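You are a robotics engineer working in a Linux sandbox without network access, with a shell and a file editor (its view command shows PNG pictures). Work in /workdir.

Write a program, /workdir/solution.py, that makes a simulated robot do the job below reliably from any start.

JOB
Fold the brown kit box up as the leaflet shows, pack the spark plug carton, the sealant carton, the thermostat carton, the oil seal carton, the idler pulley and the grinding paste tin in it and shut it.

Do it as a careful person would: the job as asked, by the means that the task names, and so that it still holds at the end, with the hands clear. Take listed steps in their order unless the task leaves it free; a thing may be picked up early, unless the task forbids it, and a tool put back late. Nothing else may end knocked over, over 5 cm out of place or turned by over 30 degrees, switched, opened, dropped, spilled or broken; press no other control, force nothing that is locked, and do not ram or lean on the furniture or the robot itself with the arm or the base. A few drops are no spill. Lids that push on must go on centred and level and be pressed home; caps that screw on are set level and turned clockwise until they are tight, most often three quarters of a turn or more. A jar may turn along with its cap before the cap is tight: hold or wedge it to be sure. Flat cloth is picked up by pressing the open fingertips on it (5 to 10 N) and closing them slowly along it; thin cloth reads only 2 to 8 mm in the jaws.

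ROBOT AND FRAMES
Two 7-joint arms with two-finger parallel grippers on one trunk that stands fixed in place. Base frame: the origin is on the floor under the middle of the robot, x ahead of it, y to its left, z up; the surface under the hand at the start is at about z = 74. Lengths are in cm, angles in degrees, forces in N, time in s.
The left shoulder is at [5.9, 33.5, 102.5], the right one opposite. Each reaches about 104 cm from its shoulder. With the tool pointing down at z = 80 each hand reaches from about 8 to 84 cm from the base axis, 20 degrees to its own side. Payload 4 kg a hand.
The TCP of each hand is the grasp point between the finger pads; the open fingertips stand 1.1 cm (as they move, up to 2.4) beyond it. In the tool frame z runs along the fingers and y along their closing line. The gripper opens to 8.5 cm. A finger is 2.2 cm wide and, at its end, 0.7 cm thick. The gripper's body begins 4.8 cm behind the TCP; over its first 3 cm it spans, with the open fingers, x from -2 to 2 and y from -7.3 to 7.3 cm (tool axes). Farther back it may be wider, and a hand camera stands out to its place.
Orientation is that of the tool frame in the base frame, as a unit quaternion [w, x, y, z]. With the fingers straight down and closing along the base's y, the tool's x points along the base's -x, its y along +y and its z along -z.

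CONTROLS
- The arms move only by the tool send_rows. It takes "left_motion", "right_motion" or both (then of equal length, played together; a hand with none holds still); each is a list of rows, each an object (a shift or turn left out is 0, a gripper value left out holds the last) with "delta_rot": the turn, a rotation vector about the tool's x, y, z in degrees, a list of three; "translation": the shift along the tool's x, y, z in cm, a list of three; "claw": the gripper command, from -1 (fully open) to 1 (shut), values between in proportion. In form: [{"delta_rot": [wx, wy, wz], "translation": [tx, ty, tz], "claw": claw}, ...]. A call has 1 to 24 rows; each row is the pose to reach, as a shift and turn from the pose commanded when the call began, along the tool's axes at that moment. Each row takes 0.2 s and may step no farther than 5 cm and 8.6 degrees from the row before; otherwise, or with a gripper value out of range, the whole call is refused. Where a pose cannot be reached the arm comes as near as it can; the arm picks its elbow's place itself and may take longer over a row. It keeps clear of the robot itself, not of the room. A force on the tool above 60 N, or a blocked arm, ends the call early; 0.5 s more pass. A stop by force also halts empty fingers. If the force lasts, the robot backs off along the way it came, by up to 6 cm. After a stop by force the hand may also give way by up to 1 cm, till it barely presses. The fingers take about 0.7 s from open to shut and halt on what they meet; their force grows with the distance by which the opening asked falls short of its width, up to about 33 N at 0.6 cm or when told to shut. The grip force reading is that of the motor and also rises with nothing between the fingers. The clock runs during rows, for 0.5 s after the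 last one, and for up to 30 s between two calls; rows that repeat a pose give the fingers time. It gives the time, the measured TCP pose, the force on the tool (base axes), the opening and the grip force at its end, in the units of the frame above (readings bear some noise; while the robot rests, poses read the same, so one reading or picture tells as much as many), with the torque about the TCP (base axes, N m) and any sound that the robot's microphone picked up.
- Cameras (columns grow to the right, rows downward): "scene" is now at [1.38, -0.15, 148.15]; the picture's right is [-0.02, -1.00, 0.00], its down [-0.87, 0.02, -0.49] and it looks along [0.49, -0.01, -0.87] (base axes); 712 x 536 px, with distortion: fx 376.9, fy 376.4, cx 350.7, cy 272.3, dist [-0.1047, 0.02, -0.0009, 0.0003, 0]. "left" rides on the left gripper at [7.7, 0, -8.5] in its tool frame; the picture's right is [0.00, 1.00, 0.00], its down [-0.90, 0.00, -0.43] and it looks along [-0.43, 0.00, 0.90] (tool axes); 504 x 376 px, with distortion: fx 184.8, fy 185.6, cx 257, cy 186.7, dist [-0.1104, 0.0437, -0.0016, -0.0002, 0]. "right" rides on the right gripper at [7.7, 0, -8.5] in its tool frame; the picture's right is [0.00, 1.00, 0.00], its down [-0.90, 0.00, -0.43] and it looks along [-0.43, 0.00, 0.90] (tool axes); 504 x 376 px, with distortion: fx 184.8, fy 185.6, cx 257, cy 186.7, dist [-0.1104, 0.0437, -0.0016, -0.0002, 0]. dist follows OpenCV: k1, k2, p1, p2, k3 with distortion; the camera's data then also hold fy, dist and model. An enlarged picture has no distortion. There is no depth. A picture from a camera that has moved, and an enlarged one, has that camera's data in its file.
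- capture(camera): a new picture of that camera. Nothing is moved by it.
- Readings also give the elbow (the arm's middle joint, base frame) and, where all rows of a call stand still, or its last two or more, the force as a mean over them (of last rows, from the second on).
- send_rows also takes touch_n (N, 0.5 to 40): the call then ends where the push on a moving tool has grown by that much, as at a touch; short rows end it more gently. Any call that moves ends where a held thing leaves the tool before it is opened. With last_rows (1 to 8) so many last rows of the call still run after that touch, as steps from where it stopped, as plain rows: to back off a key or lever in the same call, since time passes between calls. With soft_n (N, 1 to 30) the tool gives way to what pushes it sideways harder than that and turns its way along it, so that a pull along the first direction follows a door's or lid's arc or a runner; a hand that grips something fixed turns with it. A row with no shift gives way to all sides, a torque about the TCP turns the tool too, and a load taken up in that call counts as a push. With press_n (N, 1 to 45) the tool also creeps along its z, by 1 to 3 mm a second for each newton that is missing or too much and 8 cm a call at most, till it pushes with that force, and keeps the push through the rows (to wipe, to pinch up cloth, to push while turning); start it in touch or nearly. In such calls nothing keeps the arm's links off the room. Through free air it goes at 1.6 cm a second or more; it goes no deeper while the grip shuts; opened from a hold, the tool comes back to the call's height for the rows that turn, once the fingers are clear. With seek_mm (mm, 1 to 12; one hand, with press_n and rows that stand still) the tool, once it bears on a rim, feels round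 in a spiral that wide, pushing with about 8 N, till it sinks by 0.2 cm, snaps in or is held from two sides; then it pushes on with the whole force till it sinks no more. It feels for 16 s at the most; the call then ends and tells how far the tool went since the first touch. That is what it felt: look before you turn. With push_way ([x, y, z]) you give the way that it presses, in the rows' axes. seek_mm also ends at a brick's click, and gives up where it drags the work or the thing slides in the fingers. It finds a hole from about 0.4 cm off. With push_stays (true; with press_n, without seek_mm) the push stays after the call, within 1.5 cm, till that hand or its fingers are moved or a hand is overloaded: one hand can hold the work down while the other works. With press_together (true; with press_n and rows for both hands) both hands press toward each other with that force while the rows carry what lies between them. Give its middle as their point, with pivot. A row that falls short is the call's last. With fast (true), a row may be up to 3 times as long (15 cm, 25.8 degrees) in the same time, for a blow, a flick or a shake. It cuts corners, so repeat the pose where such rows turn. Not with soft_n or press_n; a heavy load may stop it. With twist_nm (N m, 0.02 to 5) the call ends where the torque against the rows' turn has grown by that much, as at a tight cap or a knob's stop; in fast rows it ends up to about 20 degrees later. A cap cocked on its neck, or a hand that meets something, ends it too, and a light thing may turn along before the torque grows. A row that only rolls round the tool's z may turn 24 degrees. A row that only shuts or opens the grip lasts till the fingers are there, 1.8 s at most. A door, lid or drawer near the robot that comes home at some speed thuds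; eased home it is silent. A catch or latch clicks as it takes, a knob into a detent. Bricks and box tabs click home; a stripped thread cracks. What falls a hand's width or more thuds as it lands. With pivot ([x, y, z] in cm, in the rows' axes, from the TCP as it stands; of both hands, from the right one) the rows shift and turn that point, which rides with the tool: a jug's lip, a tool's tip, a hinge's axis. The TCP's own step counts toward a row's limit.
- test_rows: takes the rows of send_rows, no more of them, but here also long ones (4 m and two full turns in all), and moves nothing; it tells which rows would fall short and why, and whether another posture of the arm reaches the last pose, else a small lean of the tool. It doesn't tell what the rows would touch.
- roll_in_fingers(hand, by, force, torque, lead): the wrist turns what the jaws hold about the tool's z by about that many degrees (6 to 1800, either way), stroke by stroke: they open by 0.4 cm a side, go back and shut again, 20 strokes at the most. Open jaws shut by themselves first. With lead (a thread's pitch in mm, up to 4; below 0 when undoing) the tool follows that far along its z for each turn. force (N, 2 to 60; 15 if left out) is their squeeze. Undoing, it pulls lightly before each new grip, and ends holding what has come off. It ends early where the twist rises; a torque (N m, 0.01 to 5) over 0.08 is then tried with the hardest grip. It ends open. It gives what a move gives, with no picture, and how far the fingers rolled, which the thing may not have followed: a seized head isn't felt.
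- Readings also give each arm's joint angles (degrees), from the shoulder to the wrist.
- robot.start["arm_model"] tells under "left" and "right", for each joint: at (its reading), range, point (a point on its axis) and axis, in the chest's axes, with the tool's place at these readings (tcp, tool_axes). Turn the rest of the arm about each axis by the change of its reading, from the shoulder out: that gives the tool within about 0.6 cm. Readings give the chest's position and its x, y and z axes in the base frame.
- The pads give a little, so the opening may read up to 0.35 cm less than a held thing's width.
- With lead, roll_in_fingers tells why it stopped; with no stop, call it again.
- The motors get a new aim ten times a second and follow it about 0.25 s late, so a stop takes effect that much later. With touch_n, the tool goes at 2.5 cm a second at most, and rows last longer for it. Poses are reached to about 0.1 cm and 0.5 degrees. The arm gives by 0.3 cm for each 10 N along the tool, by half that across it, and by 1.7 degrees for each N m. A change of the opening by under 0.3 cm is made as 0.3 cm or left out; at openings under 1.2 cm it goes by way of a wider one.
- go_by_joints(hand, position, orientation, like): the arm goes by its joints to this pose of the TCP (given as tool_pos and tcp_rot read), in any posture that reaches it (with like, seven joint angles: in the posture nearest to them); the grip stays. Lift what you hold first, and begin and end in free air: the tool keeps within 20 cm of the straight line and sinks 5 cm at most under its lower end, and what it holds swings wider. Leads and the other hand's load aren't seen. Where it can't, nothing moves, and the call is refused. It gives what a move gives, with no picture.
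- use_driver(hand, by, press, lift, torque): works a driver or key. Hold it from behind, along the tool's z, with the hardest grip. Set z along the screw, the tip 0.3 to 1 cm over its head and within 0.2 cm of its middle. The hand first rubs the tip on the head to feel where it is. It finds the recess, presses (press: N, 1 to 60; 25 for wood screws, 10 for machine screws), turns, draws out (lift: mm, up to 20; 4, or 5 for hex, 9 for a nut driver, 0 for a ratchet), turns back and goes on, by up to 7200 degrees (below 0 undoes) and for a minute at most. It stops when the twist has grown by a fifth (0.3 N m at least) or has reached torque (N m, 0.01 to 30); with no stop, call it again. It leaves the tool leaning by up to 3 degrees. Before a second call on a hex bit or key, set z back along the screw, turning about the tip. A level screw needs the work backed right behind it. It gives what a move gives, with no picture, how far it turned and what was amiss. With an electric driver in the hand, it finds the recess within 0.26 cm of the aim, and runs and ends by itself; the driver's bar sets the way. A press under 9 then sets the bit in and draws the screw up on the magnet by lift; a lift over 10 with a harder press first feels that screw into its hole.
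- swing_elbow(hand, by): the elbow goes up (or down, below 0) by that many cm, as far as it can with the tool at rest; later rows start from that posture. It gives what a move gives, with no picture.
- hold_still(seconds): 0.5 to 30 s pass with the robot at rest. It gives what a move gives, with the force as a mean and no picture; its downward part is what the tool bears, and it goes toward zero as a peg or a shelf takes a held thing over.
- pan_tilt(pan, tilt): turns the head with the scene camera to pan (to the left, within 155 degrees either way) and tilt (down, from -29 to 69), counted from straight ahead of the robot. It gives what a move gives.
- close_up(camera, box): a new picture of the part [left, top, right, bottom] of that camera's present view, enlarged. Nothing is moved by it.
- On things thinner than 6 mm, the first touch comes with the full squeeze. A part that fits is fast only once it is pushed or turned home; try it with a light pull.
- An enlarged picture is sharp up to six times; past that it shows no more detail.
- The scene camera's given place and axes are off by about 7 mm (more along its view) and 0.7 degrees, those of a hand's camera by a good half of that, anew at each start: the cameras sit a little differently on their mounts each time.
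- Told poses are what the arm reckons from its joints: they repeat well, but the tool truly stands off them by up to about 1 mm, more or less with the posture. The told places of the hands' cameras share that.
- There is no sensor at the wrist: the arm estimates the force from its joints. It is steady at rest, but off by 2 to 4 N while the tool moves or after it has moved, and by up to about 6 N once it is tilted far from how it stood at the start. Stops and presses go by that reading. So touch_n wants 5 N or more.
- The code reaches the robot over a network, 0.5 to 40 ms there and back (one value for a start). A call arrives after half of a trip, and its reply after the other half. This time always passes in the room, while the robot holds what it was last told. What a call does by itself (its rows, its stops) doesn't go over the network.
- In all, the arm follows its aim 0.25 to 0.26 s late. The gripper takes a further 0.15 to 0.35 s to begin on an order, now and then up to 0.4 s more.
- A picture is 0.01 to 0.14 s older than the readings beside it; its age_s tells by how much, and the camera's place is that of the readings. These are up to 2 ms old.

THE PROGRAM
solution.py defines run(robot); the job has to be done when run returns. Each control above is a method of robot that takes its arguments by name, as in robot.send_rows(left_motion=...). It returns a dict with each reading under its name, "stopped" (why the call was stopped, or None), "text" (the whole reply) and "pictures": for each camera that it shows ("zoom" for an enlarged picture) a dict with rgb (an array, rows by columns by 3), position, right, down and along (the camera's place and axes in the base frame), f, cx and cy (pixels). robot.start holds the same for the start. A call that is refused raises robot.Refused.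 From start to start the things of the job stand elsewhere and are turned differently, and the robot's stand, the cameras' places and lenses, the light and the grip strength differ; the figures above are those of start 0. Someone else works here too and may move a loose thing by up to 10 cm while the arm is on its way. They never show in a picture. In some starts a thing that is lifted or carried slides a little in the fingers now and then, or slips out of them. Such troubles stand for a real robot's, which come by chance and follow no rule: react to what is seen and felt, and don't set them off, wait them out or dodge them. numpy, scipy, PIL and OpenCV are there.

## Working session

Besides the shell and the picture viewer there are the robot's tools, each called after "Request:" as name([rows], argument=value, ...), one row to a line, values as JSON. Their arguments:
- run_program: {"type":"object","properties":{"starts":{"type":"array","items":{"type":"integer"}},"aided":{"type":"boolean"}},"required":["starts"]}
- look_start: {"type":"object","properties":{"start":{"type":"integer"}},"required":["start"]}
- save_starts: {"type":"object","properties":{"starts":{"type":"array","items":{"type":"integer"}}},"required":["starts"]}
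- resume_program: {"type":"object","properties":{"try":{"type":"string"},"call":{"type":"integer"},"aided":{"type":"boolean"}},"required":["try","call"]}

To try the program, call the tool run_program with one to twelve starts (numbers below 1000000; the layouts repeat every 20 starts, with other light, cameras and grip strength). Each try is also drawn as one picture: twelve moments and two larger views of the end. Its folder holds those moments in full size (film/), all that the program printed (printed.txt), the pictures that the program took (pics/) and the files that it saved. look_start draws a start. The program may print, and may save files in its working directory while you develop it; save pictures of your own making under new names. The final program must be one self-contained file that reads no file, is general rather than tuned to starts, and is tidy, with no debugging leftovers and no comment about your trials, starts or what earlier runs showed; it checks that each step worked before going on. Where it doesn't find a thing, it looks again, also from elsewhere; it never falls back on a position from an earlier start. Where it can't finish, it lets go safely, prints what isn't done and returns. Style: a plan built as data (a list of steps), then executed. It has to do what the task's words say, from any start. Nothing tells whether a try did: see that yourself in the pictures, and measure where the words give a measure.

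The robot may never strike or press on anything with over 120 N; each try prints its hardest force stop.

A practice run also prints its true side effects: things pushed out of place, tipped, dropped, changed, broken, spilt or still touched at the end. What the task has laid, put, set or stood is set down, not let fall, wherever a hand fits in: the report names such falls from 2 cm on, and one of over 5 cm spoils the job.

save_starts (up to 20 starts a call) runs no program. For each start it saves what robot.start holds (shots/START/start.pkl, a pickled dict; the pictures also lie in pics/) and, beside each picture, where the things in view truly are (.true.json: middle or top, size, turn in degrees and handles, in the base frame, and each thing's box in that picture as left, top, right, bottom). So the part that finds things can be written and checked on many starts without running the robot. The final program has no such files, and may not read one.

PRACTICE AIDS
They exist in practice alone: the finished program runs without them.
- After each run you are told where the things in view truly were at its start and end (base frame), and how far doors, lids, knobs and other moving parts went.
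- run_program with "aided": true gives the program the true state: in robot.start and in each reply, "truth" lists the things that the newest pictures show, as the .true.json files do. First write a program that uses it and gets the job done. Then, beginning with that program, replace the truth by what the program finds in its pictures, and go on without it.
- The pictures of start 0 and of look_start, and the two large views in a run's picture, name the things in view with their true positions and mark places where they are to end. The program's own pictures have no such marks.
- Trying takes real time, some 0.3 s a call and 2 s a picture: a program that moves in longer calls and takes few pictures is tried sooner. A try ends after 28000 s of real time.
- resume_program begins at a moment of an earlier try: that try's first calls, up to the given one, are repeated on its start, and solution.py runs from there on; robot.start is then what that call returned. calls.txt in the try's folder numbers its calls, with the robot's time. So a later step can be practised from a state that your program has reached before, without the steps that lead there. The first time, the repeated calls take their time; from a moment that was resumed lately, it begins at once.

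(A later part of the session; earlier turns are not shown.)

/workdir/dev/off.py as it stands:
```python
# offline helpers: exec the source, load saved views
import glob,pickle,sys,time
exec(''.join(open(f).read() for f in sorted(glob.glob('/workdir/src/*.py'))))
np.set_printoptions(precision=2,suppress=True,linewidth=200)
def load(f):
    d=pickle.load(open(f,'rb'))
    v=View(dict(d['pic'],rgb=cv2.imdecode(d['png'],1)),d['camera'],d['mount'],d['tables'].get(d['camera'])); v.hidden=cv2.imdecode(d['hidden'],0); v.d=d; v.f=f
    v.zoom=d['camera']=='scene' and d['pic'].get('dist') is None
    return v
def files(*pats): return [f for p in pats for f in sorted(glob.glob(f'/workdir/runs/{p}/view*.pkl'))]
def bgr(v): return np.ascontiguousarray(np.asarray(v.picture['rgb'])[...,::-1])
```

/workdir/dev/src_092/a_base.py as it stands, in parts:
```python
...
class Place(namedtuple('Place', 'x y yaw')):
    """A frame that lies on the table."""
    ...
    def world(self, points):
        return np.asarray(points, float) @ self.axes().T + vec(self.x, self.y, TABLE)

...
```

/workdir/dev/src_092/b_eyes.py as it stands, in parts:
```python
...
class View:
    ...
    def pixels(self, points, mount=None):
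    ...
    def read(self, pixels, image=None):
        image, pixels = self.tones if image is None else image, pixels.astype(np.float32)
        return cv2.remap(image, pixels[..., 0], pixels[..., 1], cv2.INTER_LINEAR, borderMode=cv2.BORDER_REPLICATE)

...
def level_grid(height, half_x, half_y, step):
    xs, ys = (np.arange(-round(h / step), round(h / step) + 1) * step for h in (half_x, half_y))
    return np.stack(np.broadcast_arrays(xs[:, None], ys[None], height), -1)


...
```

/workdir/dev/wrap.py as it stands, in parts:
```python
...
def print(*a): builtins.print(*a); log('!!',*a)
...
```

View /tmp/a.png

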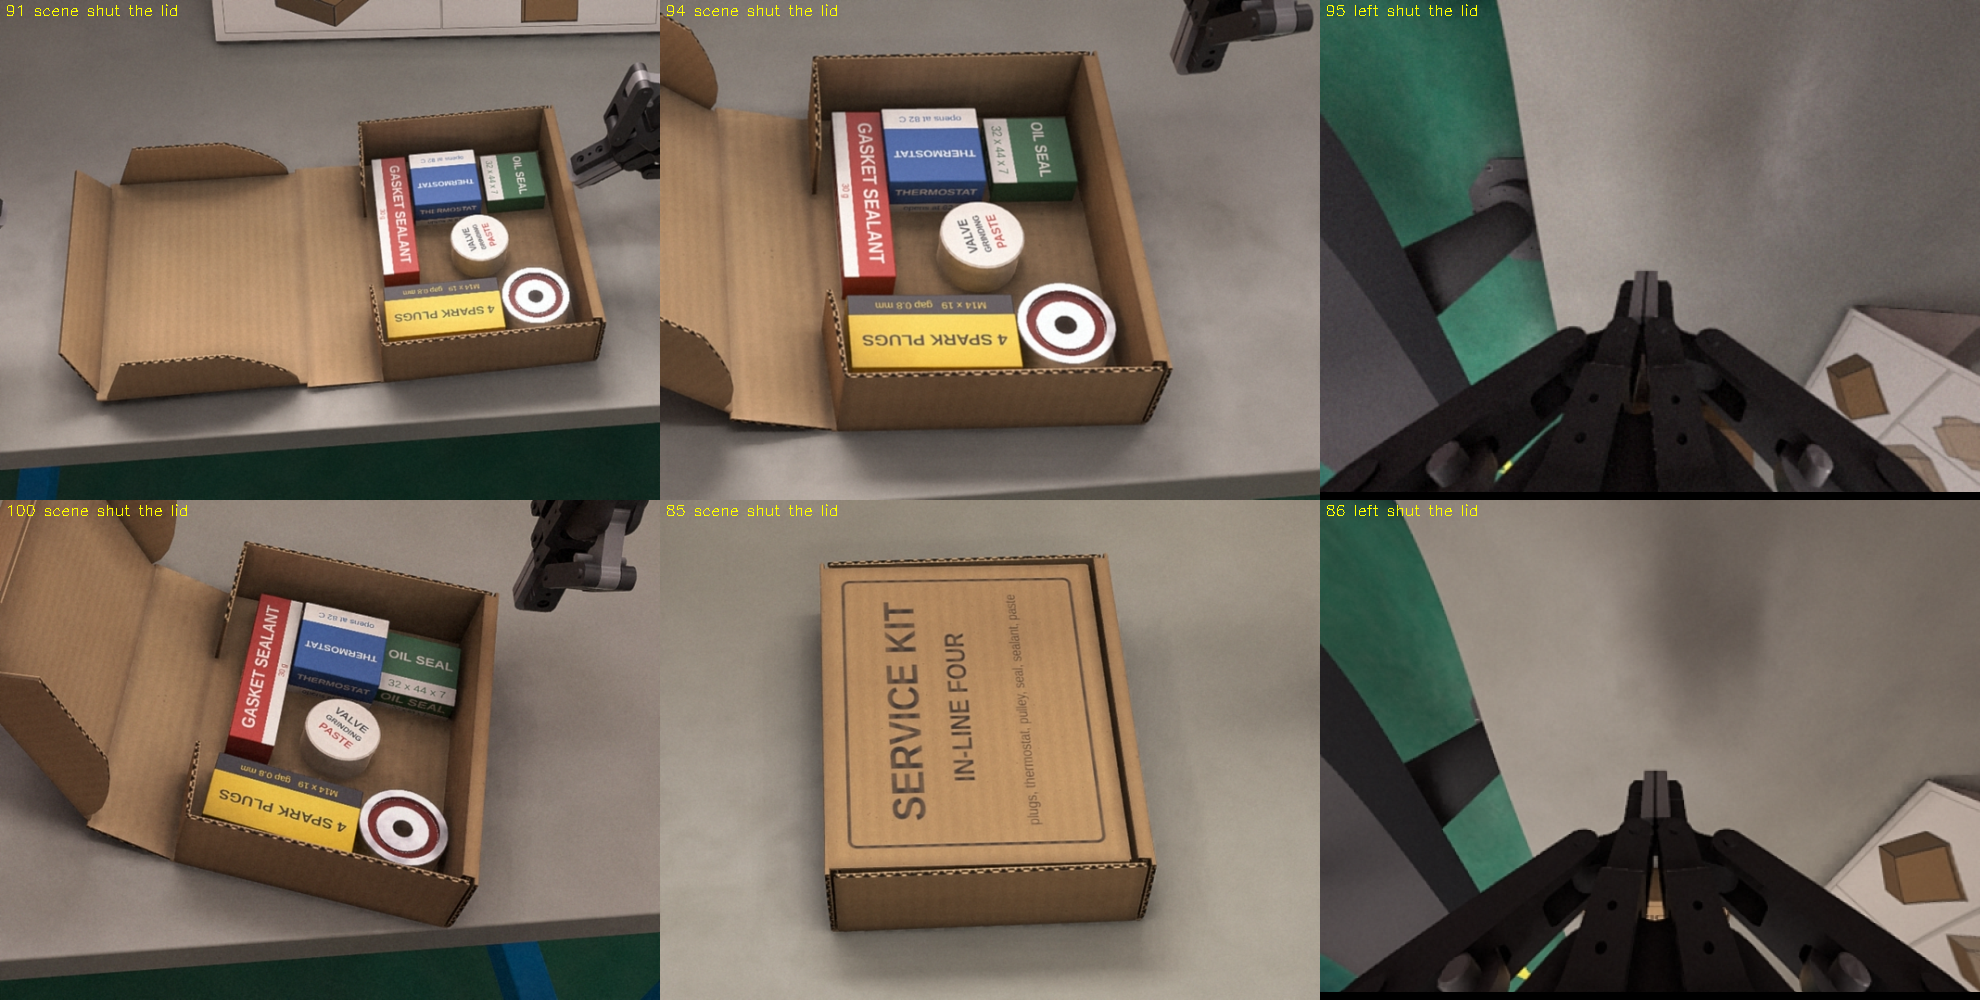

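```bash
cd /workdir; sed -n '/^def on_lid/,$p' dev/src_082/f_fold.py; grep -h "hinge.*back wall\|hinge.* flap" runs/092_*/log.txt | awk '{print $3,$(NF>0?0:0)}' | sed -E 's/.*hinge [0-9]+ (.*) true ([-0-9.]+) seen ([-0-9.]+).*/\1 \2 \3/' | awk '{k=$1; t=$(NF-1); s=$NF; if(!(k in n)){mn[k]=999;mx[k]=-999}; n[k]++; if(t<mn[k])mn[k]=t; if(t>mx[k])mx[k]=t; e=(s>t?s-t:t-s); if(e>me[k])me[k]=e} END{for(k in n) print k,n[k],mn[k],mx[k],"max err",me[k]}'
```

```text
def on_lid(back, lid, along, inward, x=0.0):
    """A point by its distance along the lid from the hinge, and off the lid's inner face."""
    return vec(x, 8.16 + 5.32 * cos(back) + along * cos(back + lid) - inward * sin(back + lid),
               0.15 + 5.32 * sin(back) + along * sin(back + lid) + inward * cos(back + lid))


def raise_lid(work):
    """Lift the lid by its near wing, then push it upright from behind to crease the back wall's hinge."""
    def grip(angle, width, inward=1.9):
        axes = turn(vec(0, cos(angle), sin(angle)), 4) @ turn(-X, 25 - 0.72 * angle) @ upright(Y)
        return tip_at(on_lid(angle, 0, 8.5, inward, -10.3 + 0.06 * inward), axes, width)

    def push(angle):
        return tip_at(on_lid(angle, 0, 12, -0.6), leaning(50))

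    take_places(work, 'left', grip(0, 3, 6.5), (2, 1.5), lean=18)
    work.move({'left': [grip(0, 3)] + [grip(0, SHUT)] * 4})
    if not 0.12 < work.arms.measured('left').width < 0.7:
        raise Trouble('the wing is not in the fingers')
    work.move({'left': [grip(a, SHUT) for a in (3, 8, 14, 20, 28, 36, 44, 52, 60)] + [grip(68, SHUT)] * 11})
    work.angles['back wall'] = 22
    work.loose.update(('back wall', 'lid', 'flap', 'near wing', 'far wing'))
    work.move({'left': [grip(68, 3)] * 3 + [grip(64, 3, 5), grip(60, 3, 9), at(-10, 12, 26, upright(Y)),
                                            at(0, 30, 22, leaning(30)), at(0, 32, 10, leaning(50)), at(0, 28, 4, leaning(50))]})
    work.move({'left': [push(a) for a in (15, 25, 35, 45, 55, 65, 75, 85)] + [push(93)] * 9})
    work.move({'left': [push(a) for a in (80, 65, 50, 38, 25)] + [at(0, 33, 6, leaning(50))]})
    work.angles['back wall'] = work.confirm('back wall', 38, 20)


def shut_lid(work):
    """The left hand swings the lid over and presses it home; the right one tucks the flap in."""
    def push(back, lid):
        return tip_at(on_lid(back, lid, 11, -0.5), leaning(50 - 0.3 * lid))

    def steady(z, y=-7.35):
        return at(0, y, z, leaning(-55, 1))

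    def tuck(lid, flap, along=2.3):
        point = on_lid(90, lid, 15.25 + along * cos(flap) + 0.15 * sin(flap), along * sin(flap) - 0.15 * cos(flap))
        return tip_at(point + vec(0, -0.38, -0.54), leaning(-55, 1))

    work.travel({'left': at(0, 33, 10, leaning(50)).placed(work.box), 'right': steady(9).placed(work.box)})
    work.look()
    work.move({'left': [at(0, 29, 4, leaning(50)), push(25, 0)], 'right': [steady(z) for z in (9, 7, 6, 5.3)]})
    work.move({'left': [push(a, 0) for a in (35, 45, 55, 65, 75, 85, 90)] + [push(90, a) for a in (10, 20, 30, 36, 42, 48)]})
    work.move({'right': [steady(7, -9), steady(7, -14)]})
    work.move({'left': [push(90, a) for a in (56, 64, 69, 69)]})
    work.move({'right': [tuck(69, 50, 3.2)] + [tuck(69, flap) for flap in (70, 90, 105, 115, 115)]})
    work.move({'left': [push(90, a) for a in (72, 75, 78, 80, 80)], 'right': [tuck(a, 115) for a in (71, 73, 75, 77, 77)]})
    work.move({'right': [tuck(77, 115).shifted(vec(0, -2, 0.3)), steady(9, -15)]})
    work.move({'left': [push(90, a) for a in (84, 88, 91)] + [push(90, 93)] * 15})
    work.move({'left': [push(90, 93).shifted(Z * z) for z in (0.5, 1, 2, 4, 8)]})
    work.angles['back wall'] = 89
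    work.loose.clear()
    work.confirm('lid', 92, 6, {'flap': 87})
near 12 89.6 92.0 max err 1.5
lid 12 91.4 94.2 max err 2.9
far 12 90.6 92.7 max err 3.4
back 48 10.1 15.6 max err 1.6
flap 12 64.6 68.8 max err 2.8
```

```bash
cd /workdir; cat > /tmp/t.py <<'E'
exec(open('/workdir/dev/off.py').read())
out=[]
for d in sorted(glob.glob('/workdir/runs/09[126]_*')):
    fs=sorted(glob.glob(d+'/view*.pkl')); v=load(fs[-2])
    if v.d['step']!='shut the lid': continue
    B=Place(*v.d['tbox']); c=v.read(v.pixels(B.world(level_grid(5.5,8,6,0.25))),v.card)
    out.append((round(float((c>0.5).mean()),2),d[14:],v.d['tangles']['lid']))
print(sorted(out))
E
python3 /tmp/t.py
```

```text
[(0.34, '096_start314', 56.5), (0.35, '096_start313', 57.3), (0.36, '096_start315', 44.7), (0.99, '091_start196', 92.8), (0.99, '091_start301', 93.0), (0.99, '092_start307', 92.7), (0.99, '092_start308', 92.2), (0.99, '092_start310', 92.8), (1.0, '091_start189', 93.2), (1.0, '091_start190', 93.2), (1.0, '091_start191', 92.9), (1.0, '091_start192', 94.2), (1.0, '091_start193', 94.2), (1.0, '091_start194', 92.3), (1.0, '091_start197', 94.2), (1.0, '091_start198', 94.1), (1.0, '091_start300', 93.0), (1.0, '092_start302', 91.4), (1.0, '092_start303', 93.4), (1.0, '092_start304', 92.6), (1.0, '092_start305', 93.4), (1.0, '092_start306', 94.0), (1.0, '092_start309', 93.3), (1.0, '092_start311', 93.4), (1.0, '092_start312', 91.8), (1.0, '092_start319', 94.2)]
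```

```bash
cd /workdir; ls; wc -l src/*; cat src/f_fold.py
```

```text
__pycache__
dev
pics
runs
shots
solution.py
src
start0
  164 src/a_base.py
  385 src/b_eyes.py
  212 src/c_arms.py
  141 src/d_work.py
  162 src/e_ready.py
  253 src/f_fold.py
  224 src/g_pack.py
   78 src/g_right.py
   81 src/h_run.py
 1700 total

# ---------------------------------------------------------------- folding

WALLS = {-1: 'near wall', 1: 'far wall'}


def holding(hand, spot, z, lean=25):
    return at(*spot, z, upright(own_side(hand), own_side(hand), lean))


def leaning(angle, camera=-1):
    """Fingers that close along y, with the wrist leant toward the lid's side."""
    return turn(-X, angle) @ upright(camera * X)


def take_places(work, hand, first, spot, lean=25):
    """One hand goes to its first pose while the other comes to press the card down at a spot."""
    other, before = OTHER[hand], work.box
    work.travel({hand: first.shifted(Z * max(0, 9 - first.tip()[2])).placed(before),
                 other: holding(other, spot, 9, lean).placed(before)})
    work.look()
    if work.box.away(before) > 2 or abs(work.box.yaw - before.yaw) > 8:
        raise Trouble('the box has been moved')
    work.move({hand: [first], other: [holding(other, spot, 1.5, lean)]}, step=2.0, touch_n=14)
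    work.move({other: [holding(other, spot, z, lean) for z in (0.3, -1.0)]})
    if work.arms.force(other)[2] < 8:
        raise Trouble(f'the {other} hand does not bear on the card')


def check_grip(work, hand, name):
    if not 0.12 < work.arms.measured(hand).width < 0.7:
        raise Trouble(f'the {name} is not in the fingers')


def beside(name, camera):
    """Makes poses of the shut fingers by their distance out from a panel's hinge and their height."""
    panel = PANELS[name]
    hinge, out = vec(*panel.hinge, 0), vec(*panel.out, 0)
    return lambda r, z, tilt=0: tip_at(hinge + out * r + Z * z, turn(np.cross(out, Z), tilt) @ upright(camera))


def lift_edge(work, hand, pose, length, spot, top=44):
    """Lift a flat panel's edge by the friction of the fingertips."""
    edge = pose(length, 0).placed(work.box).tip()
    low = -0.1 if work.edge.local(edge)[0] < -0.5 else -0.6
    take_places(work, hand, pose(length + 1.6, 1.5, 8), spot)
    inward = [pose(length + r, z, 8) for r, z in ((1.6, 0.3), (1.6, low), (0.66, low), (-0.14, low), (-0.94, low))]
    angles = (0, 3, 7, *np.linspace(12, top, 7), top, top, top)
    work.move({hand: inward + [pose(length * cos(a) - 0.94, length * sin(a), 8) for a in angles]})


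def peel(work, hand, pose, length, spot, top=44):
    """Lift a flat panel's edge, then get the fingertips under it and push it up."""
    lift_edge(work, hand, pose, length, spot, top)
    under = [pose(length + r, z) for r, z in ((0.8, 3.5), (2.2, 1.4), (2, 0.1), (1, 0.1))]
    onward = [pose(length * cos(a) - 0.275 - 0.005 * a, 0.1 + length * (sin(a) - sin(15)))
              for a in (15, 20, 27, 35, 45, 58)]
    work.move({hand: under + onward})


def crease(work, hand, name, length, bend, spot, camera=None):
    """Fold a panel well past its place and keep it there a while, as it springs back."""
    pose, radius = beside(name, own_side(hand) if camera is None else camera), length - 1.05

    def bent(angle):
        return pose(radius * cos(angle) + 0.15 * sin(angle) + 0.66,
                    min(radius - 0.8, 0.15 + radius * sin(angle) - 0.15 * cos(angle)))

    peel(work, hand, pose, length, spot)
    work.move({hand: [bent(a) for a in np.linspace(95, bend, 8)] + [bent(bend)] * 16})
    work.move({hand: [bent(a) for a in np.linspace(bend, 95, 4)[1:]] + [pose(2.2, length + 1.5)]})


def raise_side_wall(work, first):
    side = work.first_side if first else -work.first_side
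    crease(work, 'right', WALLS[side], 5.35, 182, (-6 * side, 1))
    ears = [name for name, panel in PANELS.items() if panel.parent == WALLS[side]]
    work.confirm(WALLS[side], 89, 12, dict.fromkeys(ears, -35))
    work.loose.update(ears)


def move_blank(work, slack=0.6):
    """Take the blank by its standing wall and bring it to the station."""
    def grip(z, width):
        return at(10.65 * work.first_side, 0, z, upright(own_side('right')), width)

    if work.box.away(work.station) < slack and abs(work.box.yaw - work.station.yaw) < 3 * slack:
        return
    work.travel({'right': grip(9, 3.5).placed(work.box)})
    work.look()
    held = grip(2.6, SHUT)
    work.move({'right': [grip(9, 3.5), held.opened(3.5)] + [held] * 4})
    check_grip(work, 'right', 'wall')
    way = [held.shifted(0.4 * Z).placed(place) for place in glide(work.box, work.station)]
    work.arms.move({'right': way + [held.placed(work.station)] * 2})
    work.box = work.station
    work.move({'right': [held.opened(3.5)] * 3 + [grip(9, 3.5)]})
    work.stand_aside('right')
    work.look()
    if work.box.away(work.station) > 1 or abs(work.box.yaw - work.station.yaw) > 3:
        raise Trouble('the blank is not at the station')


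def fold_ear(work, hand, side):
    """Sweep the inner finger round a side wall's ear. Each hand does the ears of its own side."""
    end = SIDE[hand]

    def pose(out, along, width=4.2, z=2.0):
        return at(side * (10.65 + out + width / 2), end * (7.82 + along), z,
                  upright(own_side(hand), own_side(hand), 25), width)

    take_places(work, hand, pose(6, 1.5, 1.5), (0, -4 * end))
    sweep = [pose(*point) for point in (
        (5, 2.8, 2.4), (4, 3.8, 3.3), (2.7, 4.9), (1.4, 5.4), (0.2, 5.4), (-1, 5, 4.2, 1.8), (-1.9, 4.2, 4.2, 1.8),
        (-2.6, 3.2), (-3.1, 1.85, 4.2, 2.3), (-3.1, 0.6, 4.2, 2.5), (-3.1, -0.6, 3.7, 2.3), (-2.8, -1.7, 3.1),
        (-2.1, -2.7, 2.4), (-1.7, -3.1, 1.85))]
    work.move({hand: sweep + sweep[-1:] * 10})
    work.move({hand: [pose(-3, -2.2), pose(-3.2, -1.5), pose(-3.2, 1), pose(-3.2, 3), pose(-3.2, 5, 4.2, 8)]})
    work.confirm(f"{'near' if side < 0 else 'far'} {'front' if end < 0 else 'back'} ear", 88, 25)


def straddle(y, z, width, lean, x=4.5):
    """The right hand open across the front wall, given by the tip of its outer finger."""
    return at(x, y + width / 2 * cos(lean), z + width / 2 * sin(lean), turn(X, lean) @ upright(X), width)


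def raise_front_wall(work):
    """Stand the inner wall up, take it in the fingers and swing the front wall up by it."""
    def pose(r, z, tilt=0):
        return beside('inner wall', X)(r - 0.33, z, tilt)

    def grip(angle, lean, width, along=3.0, back=0.0):
        return at(0, -back - 8.15 - 5.97 * cos(angle) + along * sin(lean), 0.2 + 5.97 * sin(angle) + along * cos(lean),
                  leaning(lean, 1), width)

    peel(work, 'right', pose, 5.35, (0, 3.5), top=50)
    push = [pose(r, z) for r, z in ((0.5, 3.6), (-1.5, 3.4), (-3, 2.6), (-3, 2.6), (-3, 2.6), (-1, 3.6), (1.5, 6.5))]
    work.move({'right': push + [grip(0, 0, 7.5, 7, 1.7)] * 3 + [grip(0, 0, 7.5, 2.6, 1.7)] + [grip(0, 0, SHUT)] * 6})
    check_grip(work, 'right', 'inner wall')
    work.move({'right': [grip(a, 0.2 * a, SHUT) for a in (6, 14, 24, 36, 48, 60, 72, 84, 84, 84, 84, 84)]})
    work.angles.update({'front wall': 50, 'wall top': 45, 'inner wall': 45})
    work.loose.update(('front wall', 'wall top', 'inner wall'))
    work.arms.clicks = 0
    away = [grip(84, 17, 4)] * 3 + [grip(70, 14, 4, 5), grip(60, 10, 4, 7.5), at(0, -18.5, 12, upright(X), 4)]
    work.move({'right': away + [straddle(-19, 6, 5, 58), straddle(-17, 3.5, 5, 58)]})


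def latch_front_wall(work):
    """Roll the inner wall over the ears, then press on the top and squeeze till its tabs click in."""
    def pinch(width, z=1.5):
        return at(4.5, -8.3 + max(width, 0.93) / 2, z, upright(X), width)

    def press(z, y=-7.9):
        return at(-6.5, y, z, upright(Y, unit(vec(-0.5, 1, 0)), 32))

    work.move({'right': [straddle(-12, 3.7, 5, 58), straddle(-10, 4.3, 5, 58)]
               + [straddle(-8.3, 4.5, width, 58) for width in (5, 4.5, 4, 3.5, 3.2, 3.2)]})
    work.move({'right': [straddle(-8.3, *key) for key in (
        (4.3, 2.8, 45), (4.0, 2.4, 30), (3.6, 2.1, 15), (3.0, 2.1, 0), (2.0, 2.1, 0), (1.5, 2.1, 0))]})
    work.move({'left': [holding('left', spot, z) for spot, z in (((0, 3.5), 1), ((-2, 4), 8), ((-6.5, 4), 8))]})
    work.arms.settle('left')
    work.move({'left': [press(z) for z in (8.5, 7, 6.2, 5.0, 4.2, 3.5, 3.5)]})
    for _ in range(6):
        work.move({'right': [pinch(1.5)] * 3 + [pinch(SHUT)] * 5})
        work.move({'right': [pinch(1.5)] * 4})
        if work.arms.clicks >= 2:
            break
    work.move({'left': [press(8), press(9, 4)]})
    work.move({'right': [pinch(2.4)] * 3 + [pinch(4, 3), pinch(4, 8)]})


def close_front(work):
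    if work.angles.get('front wall', 0) < 30:
        raise_front_wall(work)
    else:
        take_places(work, 'right', straddle(-17, 3.5, 5, 58), (0, 3.5))
    latch_front_wall(work)
    work.confirm('front wall', 90, 9, {'wall top': 85, 'inner wall': 95})
    if work.arms.clicks < 2:
        raise Trouble('the tabs have not clicked in')


def on_lid(back, lid, along, inward, x=0.0):
    """A point by its distance along the lid from the hinge, and off the lid's inner face."""
    return vec(x, 8.16 + 5.32 * cos(back) + along * cos(back + lid) - inward * sin(back + lid),
               0.15 + 5.32 * sin(back) + along * sin(back + lid) + inward * cos(back + lid))


def fold_back_wall(work):
    """Swing the back wall upright by the flap's edge, then lay the lid back for its wings to be folded.

    A light pull keeps the lid's own hinge straight.
    """
    def grip(angle, width=SHUT, lean=42, back=0.0):
        axes = leaning(min(lean, 90 - angle))
        return tip_at(on_lid(angle, 0, 15.25 + min(0.3, angle / 40), 0) - 2 * axes[:, 2] + back * Y, axes, width)

    pose, clear = beside('flap', -X), grip(15, 3.2)
    lift_edge(work, 'left', pose, 4.35, (0, 16.5))
    work.move({'left': [pose(5.2, 3.5), pose(6.5, 4)]})
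    work.angles['flap'] = 19
    work.loose.update(('lid', 'flap', 'near wing', 'far wing'))
    take_places(work, 'left', grip(0, 3.2, 30, 3.5), (2, 1.5), lean=18)
    work.move({'left': [grip(0, 3.2, back=back) for back in (2, 1, 0)] + [grip(0)] * 4})
    check_grip(work, 'left', 'flap')
    work.move({'left': [grip(a) for a in (3, *range(8, 93, 7), 92)]})
    work.move({'left': [grip(a) for a in np.linspace(85, 0, 13)] + [grip(0)] * 11})
    work.move({'left': [grip(8), grip(15)] + [clear] * 3 + [clear.shifted(-5 * clear.axes[:, 2])]})
    work.angles['back wall'] = work.confirm('back wall', 15, 9)
    work.loose.add('back wall')


def fold_wing(work, side):
    name = 'near wing' if side < 0 else 'far wing'
    crease(work, 'left', name, 4.5, 170, (-4 * side, 21.5))
    work.confirm(name, 93, 11)


def fold_flap(work):
    crease(work, 'left', 'flap', 4.35, 115, (0, 16.5), camera=-X)
    work.angles['flap'] = work.confirm('flap', 64, 25)


def shut_lid(work):
    """The left hand swings the lid over and presses it home; the right one tucks the flap in."""
    def push(back, lid, along=11):
        return tip_at(on_lid(back, lid, along, -0.5), leaning(50 - 0.3 * lid))

    def steady(z, y=-7.35):
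        return at(0, y, z, leaning(-55, 1))

    def tuck(lid, flap, along=2.3):
        point = on_lid(90, lid, 15.25 + along * cos(flap) + 0.15 * sin(flap), along * sin(flap) - 0.15 * cos(flap))
        return tip_at(point + vec(0, -0.38, -0.54), leaning(-55, 1))

    work.travel({'left': at(0, 34, 10, leaning(45)).placed(work.box), 'right': steady(9).placed(work.box)})
    work.look()
    work.move({'left': [at(0, 33, 4, leaning(45)), at(0, 31, 0.8, leaning(48))],
               'right': [steady(z) for z in (9, 7, 6, 5.3)]})
    work.move({'left': [at(0, y, 0.8, leaning(48)) for y in (29, 27.3)] + [push(a, 0, 13.3) for a in range(8, 45, 6)]})
    work.move({'left': [push(52, 0, 12)] + [push(a, 0) for a in (60, 68, 76, 84, 90)]
               + [push(90, a) for a in (10, 20, 30, 36, 42, 48)]})
    work.move({'right': [steady(7, -9), steady(7, -14)]})
    work.move({'left': [push(90, a) for a in (56, 64, 69, 69)]})
    work.move({'right': [tuck(69, 50, 3.2)] + [tuck(69, flap) for flap in (70, 90, 105, 115, 115)]})
    work.move({'left': [push(90, a) for a in (72, 75, 78, 80, 80)],
               'right': [tuck(a, 115) for a in (71, 73, 75, 77, 77)]})
    work.move({'right': [tuck(77, 115).shifted(vec(0, -2, 0.3)), steady(9, -15)]})
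    work.move({'left': [push(90, a) for a in (84, 88, 91)] + [push(90, 93)] * 15})
    work.move({'left': [push(90, 93).shifted(Z * z) for z in (0.5, 1, 2, 4, 8)]})
    work.angles['back wall'] = 89
    work.loose.clear()
    work.confirm('lid', 92, 6, {'flap': 87})
```

```bash
cd /workdir; cat src/h_run.py; cat src/d_work.py
```

```text
# ---------------------------------------------------------------- the plan

# A step that fails is tried again after its repairs.
Step = namedtuple('Step', 'name skill arguments repairs', defaults=[(), ()])
TRIES = 6
FAULTS = (Trouble, ValueError, IndexError, cv2.error)
PLAN_ANEW = (find_things, choose_station, clear_the_way)
BRING_BACK = (find_things, partial(clear_the_way, slack=0.7), partial(move_blank, slack=1.8))
PLAN = [
    Step('find the blank', find_blank),
    Step('find the table edge and the leaflet', find_surroundings),
    Step('find the parts', find_things),
    Step('choose where to fold', choose_station),
    Step('clear the way', clear_the_way),
    Step('raise the first side wall', raise_side_wall, (True,), PLAN_ANEW),
    Step('find the parts again', find_things),
    Step('clear the way again', clear_the_way),
    Step('move the blank', move_blank, (), (find_things, clear_the_way)),
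    Step('raise the second side wall', raise_side_wall, (False,), BRING_BACK),
    Step('fold the far front ear in', fold_ear, ('right', 1), BRING_BACK),
    Step('fold the near front ear in', fold_ear, ('right', -1), BRING_BACK),
    Step('fold the far back ear in', fold_ear, ('left', 1), BRING_BACK),
    Step('fold the near back ear in', fold_ear, ('left', -1), BRING_BACK),
    Step('roll the front wall over the ears', close_front, (), BRING_BACK),
    Step('fold the back wall up', fold_back_wall, (), BRING_BACK),
    Step('fold the near wing', fold_wing, (-1,), BRING_BACK),
    Step('fold the far wing', fold_wing, (1,), BRING_BACK),
    Step('fold the flap', fold_flap, (), BRING_BACK),
    *(Step(f'pack the {name}', pack, (name,)) for name in SLOTS),
    Step('see that all is packed', check_contents, (), (pack_the_rest,)),
    Step('shut the lid', shut_lid)]


def recover(work):
    """Put back what is still held, let go of the card, and bring the hands clear."""
    arms = work.arms
    arms.call('hold_still', seconds=1)
    arms.settle(*HANDS)
    if work.held:
        (name, hand, start), work.held = work.held, None
        pose = arms.measured(hand)
        gripped, lifted = pose.width > EMPTY and arms.aims[hand].width == SHUT, pose.tcp[2] > start.tcp[2] + 1
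        work.fumbled[name] += 1
        work.suspect = (name, gripped and not lifted)
        if gripped and lifted:
            work.travel({hand: start.shifted(3.5 * Z)})
            arms.lower(hand, start, 3)
        work.parts[name] = Place(*arms.measured(hand).tip()[:2], 0)
    for hand in HANDS:
        pose = arms.measured(hand)
        if pose.width > 0.12:
            pose = pose.opened(min(WIDE, pose.width + 1.5))
        arms.move({hand: [pose] * 3 + [pose.shifted(Z * max(0, TABLE + 12 - pose.tip()[2]))]})
    if work.box:
        work.stand_aside(*HANDS)


def attempt(work, step):
    for repairs in [()] + [step.repairs] * (TRIES - 1):
        try:
            for skill in (turn_wrists, right_part, *repairs):
                skill(work)
            step.skill(work, *step.arguments)
            return True
        except FAULTS as fault:
            print(f'{step.name}: {fault}')
        try:
            recover(work)
        except FAULTS as fault:
            print(f'clearing the hands: {fault}')
    return False


def run(robot):
    work = Work(robot)
    for number, step in enumerate(PLAN):
        if not attempt(work, step):
            print('Not done:', '; '.join(left.name for left in PLAN[number:]))
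            return
    print('The box is folded, packed and shut.')

# ---------------------------------------------------------------- what is known of the table

def at(x, y, z, axes, width=SHUT):
    return tip_at(vec(x, y, z), axes, width)


def own_side(hand):
    return Y * SIDE[hand]


def aside(hand):
    """Where a hand waits, in the box frame, so that the box can be seen."""
    return at(0, 34 if hand == 'left' else -23, 14, upright(own_side(hand)))


def parked(hand):
    """Where a hand waits, in the base frame, so that the whole table can be seen."""
    return at(30, 46 * SIDE[hand], TABLE + 18, upright(own_side(hand)))


class Work:
    """The arms, the cameras and what they have found."""

    def __init__(self, robot):
        self.arms = Arms(robot)
        self.mounts = {camera: np.zeros(6) for camera in ('scene',) + HANDS}
        self.tables = {}
        self.overview = self.box = self.edge = self.leaflet = self.station = self.first_side = None
        self.angles, self.loose = {}, set()
        self.parts, self.vacant, self.fumbled = {}, {name: [] for name in PARTS}, Counter()
        self.held = self.suspect = None

    def move(self, paths, frame=None, **options):
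        """Play paths that are given in the box frame, or in another frame on the table."""
        frame = frame or self.box
        self.arms.move({hand: [pose.placed(frame) for pose in path] for hand, path in paths.items()}, **options)

    def route(self, hand, goal):
        """A way through free air to a pose in the base frame: over the box, and round the leaflet."""
        start = self.arms.aims[hand]
        ends = self.box.local([start.tip(), goal.tip()])
        over_lid = self.angles.get('back wall') and ends[:, 1].max() > 9 and ends[:, 1].min() < 30
        height = max(self.corners()[:, 2].max() + 4.5 if over_lid else 9, ends[:, 2].min())
        ways = []
        for pose, end in zip((start, goal), ends):
            high = pose.shifted(Z * max(0, height - end[2]))
            ways.append([high] + [high.shifted(-X * (end[0] - 14))] * int(end[0] > 20))
        return ways[0] + ways[1][::-1] + [goal]

    def travel(self, goals, **options):
        self.arms.move({hand: self.route(hand, goal) for hand, goal in goals.items()}, **options)
        self.arms.settle(*goals)

    def stand_aside(self, *hands):
        self.travel({hand: aside(hand).opened(self.arms.aims[hand].width).placed(self.box) for hand in hands})

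    def view(self, camera, around=None):
        """A new picture; with points to show, an enlarged one of the scene camera."""
        if around is None:
            picture = self.arms.call('capture', camera=camera)['pictures'][camera]
        else:
            pixels = self.overview.pixels(around)
            window = np.clip([pixels.min(0), pixels.max(0)], 0, self.overview.size - 1)
            picture = self.arms.call('close_up', camera=camera, box=window.round().astype(int).ravel().tolist())
            picture = picture['pictures']['zoom']
        view = View(picture, camera, self.mounts[camera], self.tables.get(camera))
        self.tables[camera] = view.table
        for hand in HANDS:
            pose = self.arms.measured(hand)
            for piece in hand_pieces(round(pose.width * 2) / 2)[(5 if hand == camera else 0):]:
                view.paint(view.hidden, pose.tcp + piece @ pose.axes.T)
            if camera == 'scene':
                joints = np.array([pose.wrist(), self.arms.now[hand + '_elbow']])
                view.paint(view.hidden, (joints[:, None] + 6.5 * np.r_[np.eye(3), -np.eye(3)]).reshape(-1, 3))
        view.hidden = cv2.dilate(view.hidden, np.ones((9, 9), np.uint8))
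        if around is None and camera == 'scene':
            self.overview = view
        return view

    def survey(self):
        """A view of the whole table."""
        self.travel({hand: parked(hand) for hand in HANDS})
        return self.view('scene')

    def corners(self):
        return np.concatenate([folded(name, panel.outline, self.angles) for name, panel in PANELS.items()])

    def close_view(self):
        margin = 4 * np.r_[np.eye(3), -np.eye(3)]
        return self.view('scene', self.box.world((self.corners()[:, None] + margin).reshape(-1, 3)))

    def look(self):
        """Find the box again, far and wide if need be. Gives the view."""
        for wide in (False, True):
            if wide:
                guess = search_box(self.view('scene'), self.box, self.angles, 14, 33)
                self.box, known = guess, self.box
            view = self.close_view()
            place, agreement = fit_box(view, self.box, self.angles, self.loose)
            if agreement > 0.6 or (wide and agreement > 0.35):
                self.box = place
                return view
        self.box = known
        raise Trouble('the box is not to be seen as it should be')

    def confirm(self, name, rest, slack, hanging=None):
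        """Stand aside, and see that a panel's hinge has come to rest near an angle. Gives its angle.

        Hanging are the angles that the fold gives to panels which hang on this one.
        """
        self.stand_aside(*HANDS)
        before, after = self.angles, {**self.angles, **(hanging or {}), name: rest}
        unsure = {panel for panel in after if after[panel] != before.get(panel)}
        self.angles, self.loose = after, self.loose | unsure
        views = [self.look(), self.view('left' if PANELS[name].hinge[1] > 0 else 'right')]
        if PANELS[name].parent == 'lid':
            # The lid sinks a little each time that it is held down.
            before['back wall'] = after['back wall'] = hinge_angle(views, self.box, after, after, 'back wall')
        seen = hinge_angle(views, self.box, before, after, name)
        if abs(seen - rest) > slack:
            self.angles = {**(after if seen > rest / 2 else before), name: seen}
            raise Trouble(f'the {name} stands at {seen:.0f} degrees')
        self.loose -= unsure | {name}
        return seen

    def blocks(self, but, lid_down=False):
        """The box, the leaflet and the parts, but for one."""
        angles = {**self.angles, 'back wall': 0} if lid_down else self.angles
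        blocks = [self.arms.leaflet]
        for name, place in self.parts.items():
            half = vec(*PARTS[name][:2], 0) / 2 * (1 if PARTS[name].band else 0.85)
            if name != but:
                blocks.append(Block(place.world(0 * Z), place.axes(), -half, half + Z * PARTS[name].height))
        for name, panel in PANELS.items():
            if angles.get(name) or (angles.get('back wall') and name == 'lid'):
                origin, *ends = self.box.world(folded(name, [(0, 0), (1, 0), (0, 1)], angles))
                x, y = ends - origin
                low, high = np.min(panel.outline, 0), np.max(panel.outline, 0)
                blocks.append(Block(origin, np.stack([x, y, np.cross(x, y)], 1), (*low, -0.15), (*high, 0.15)))
        return blocks
```

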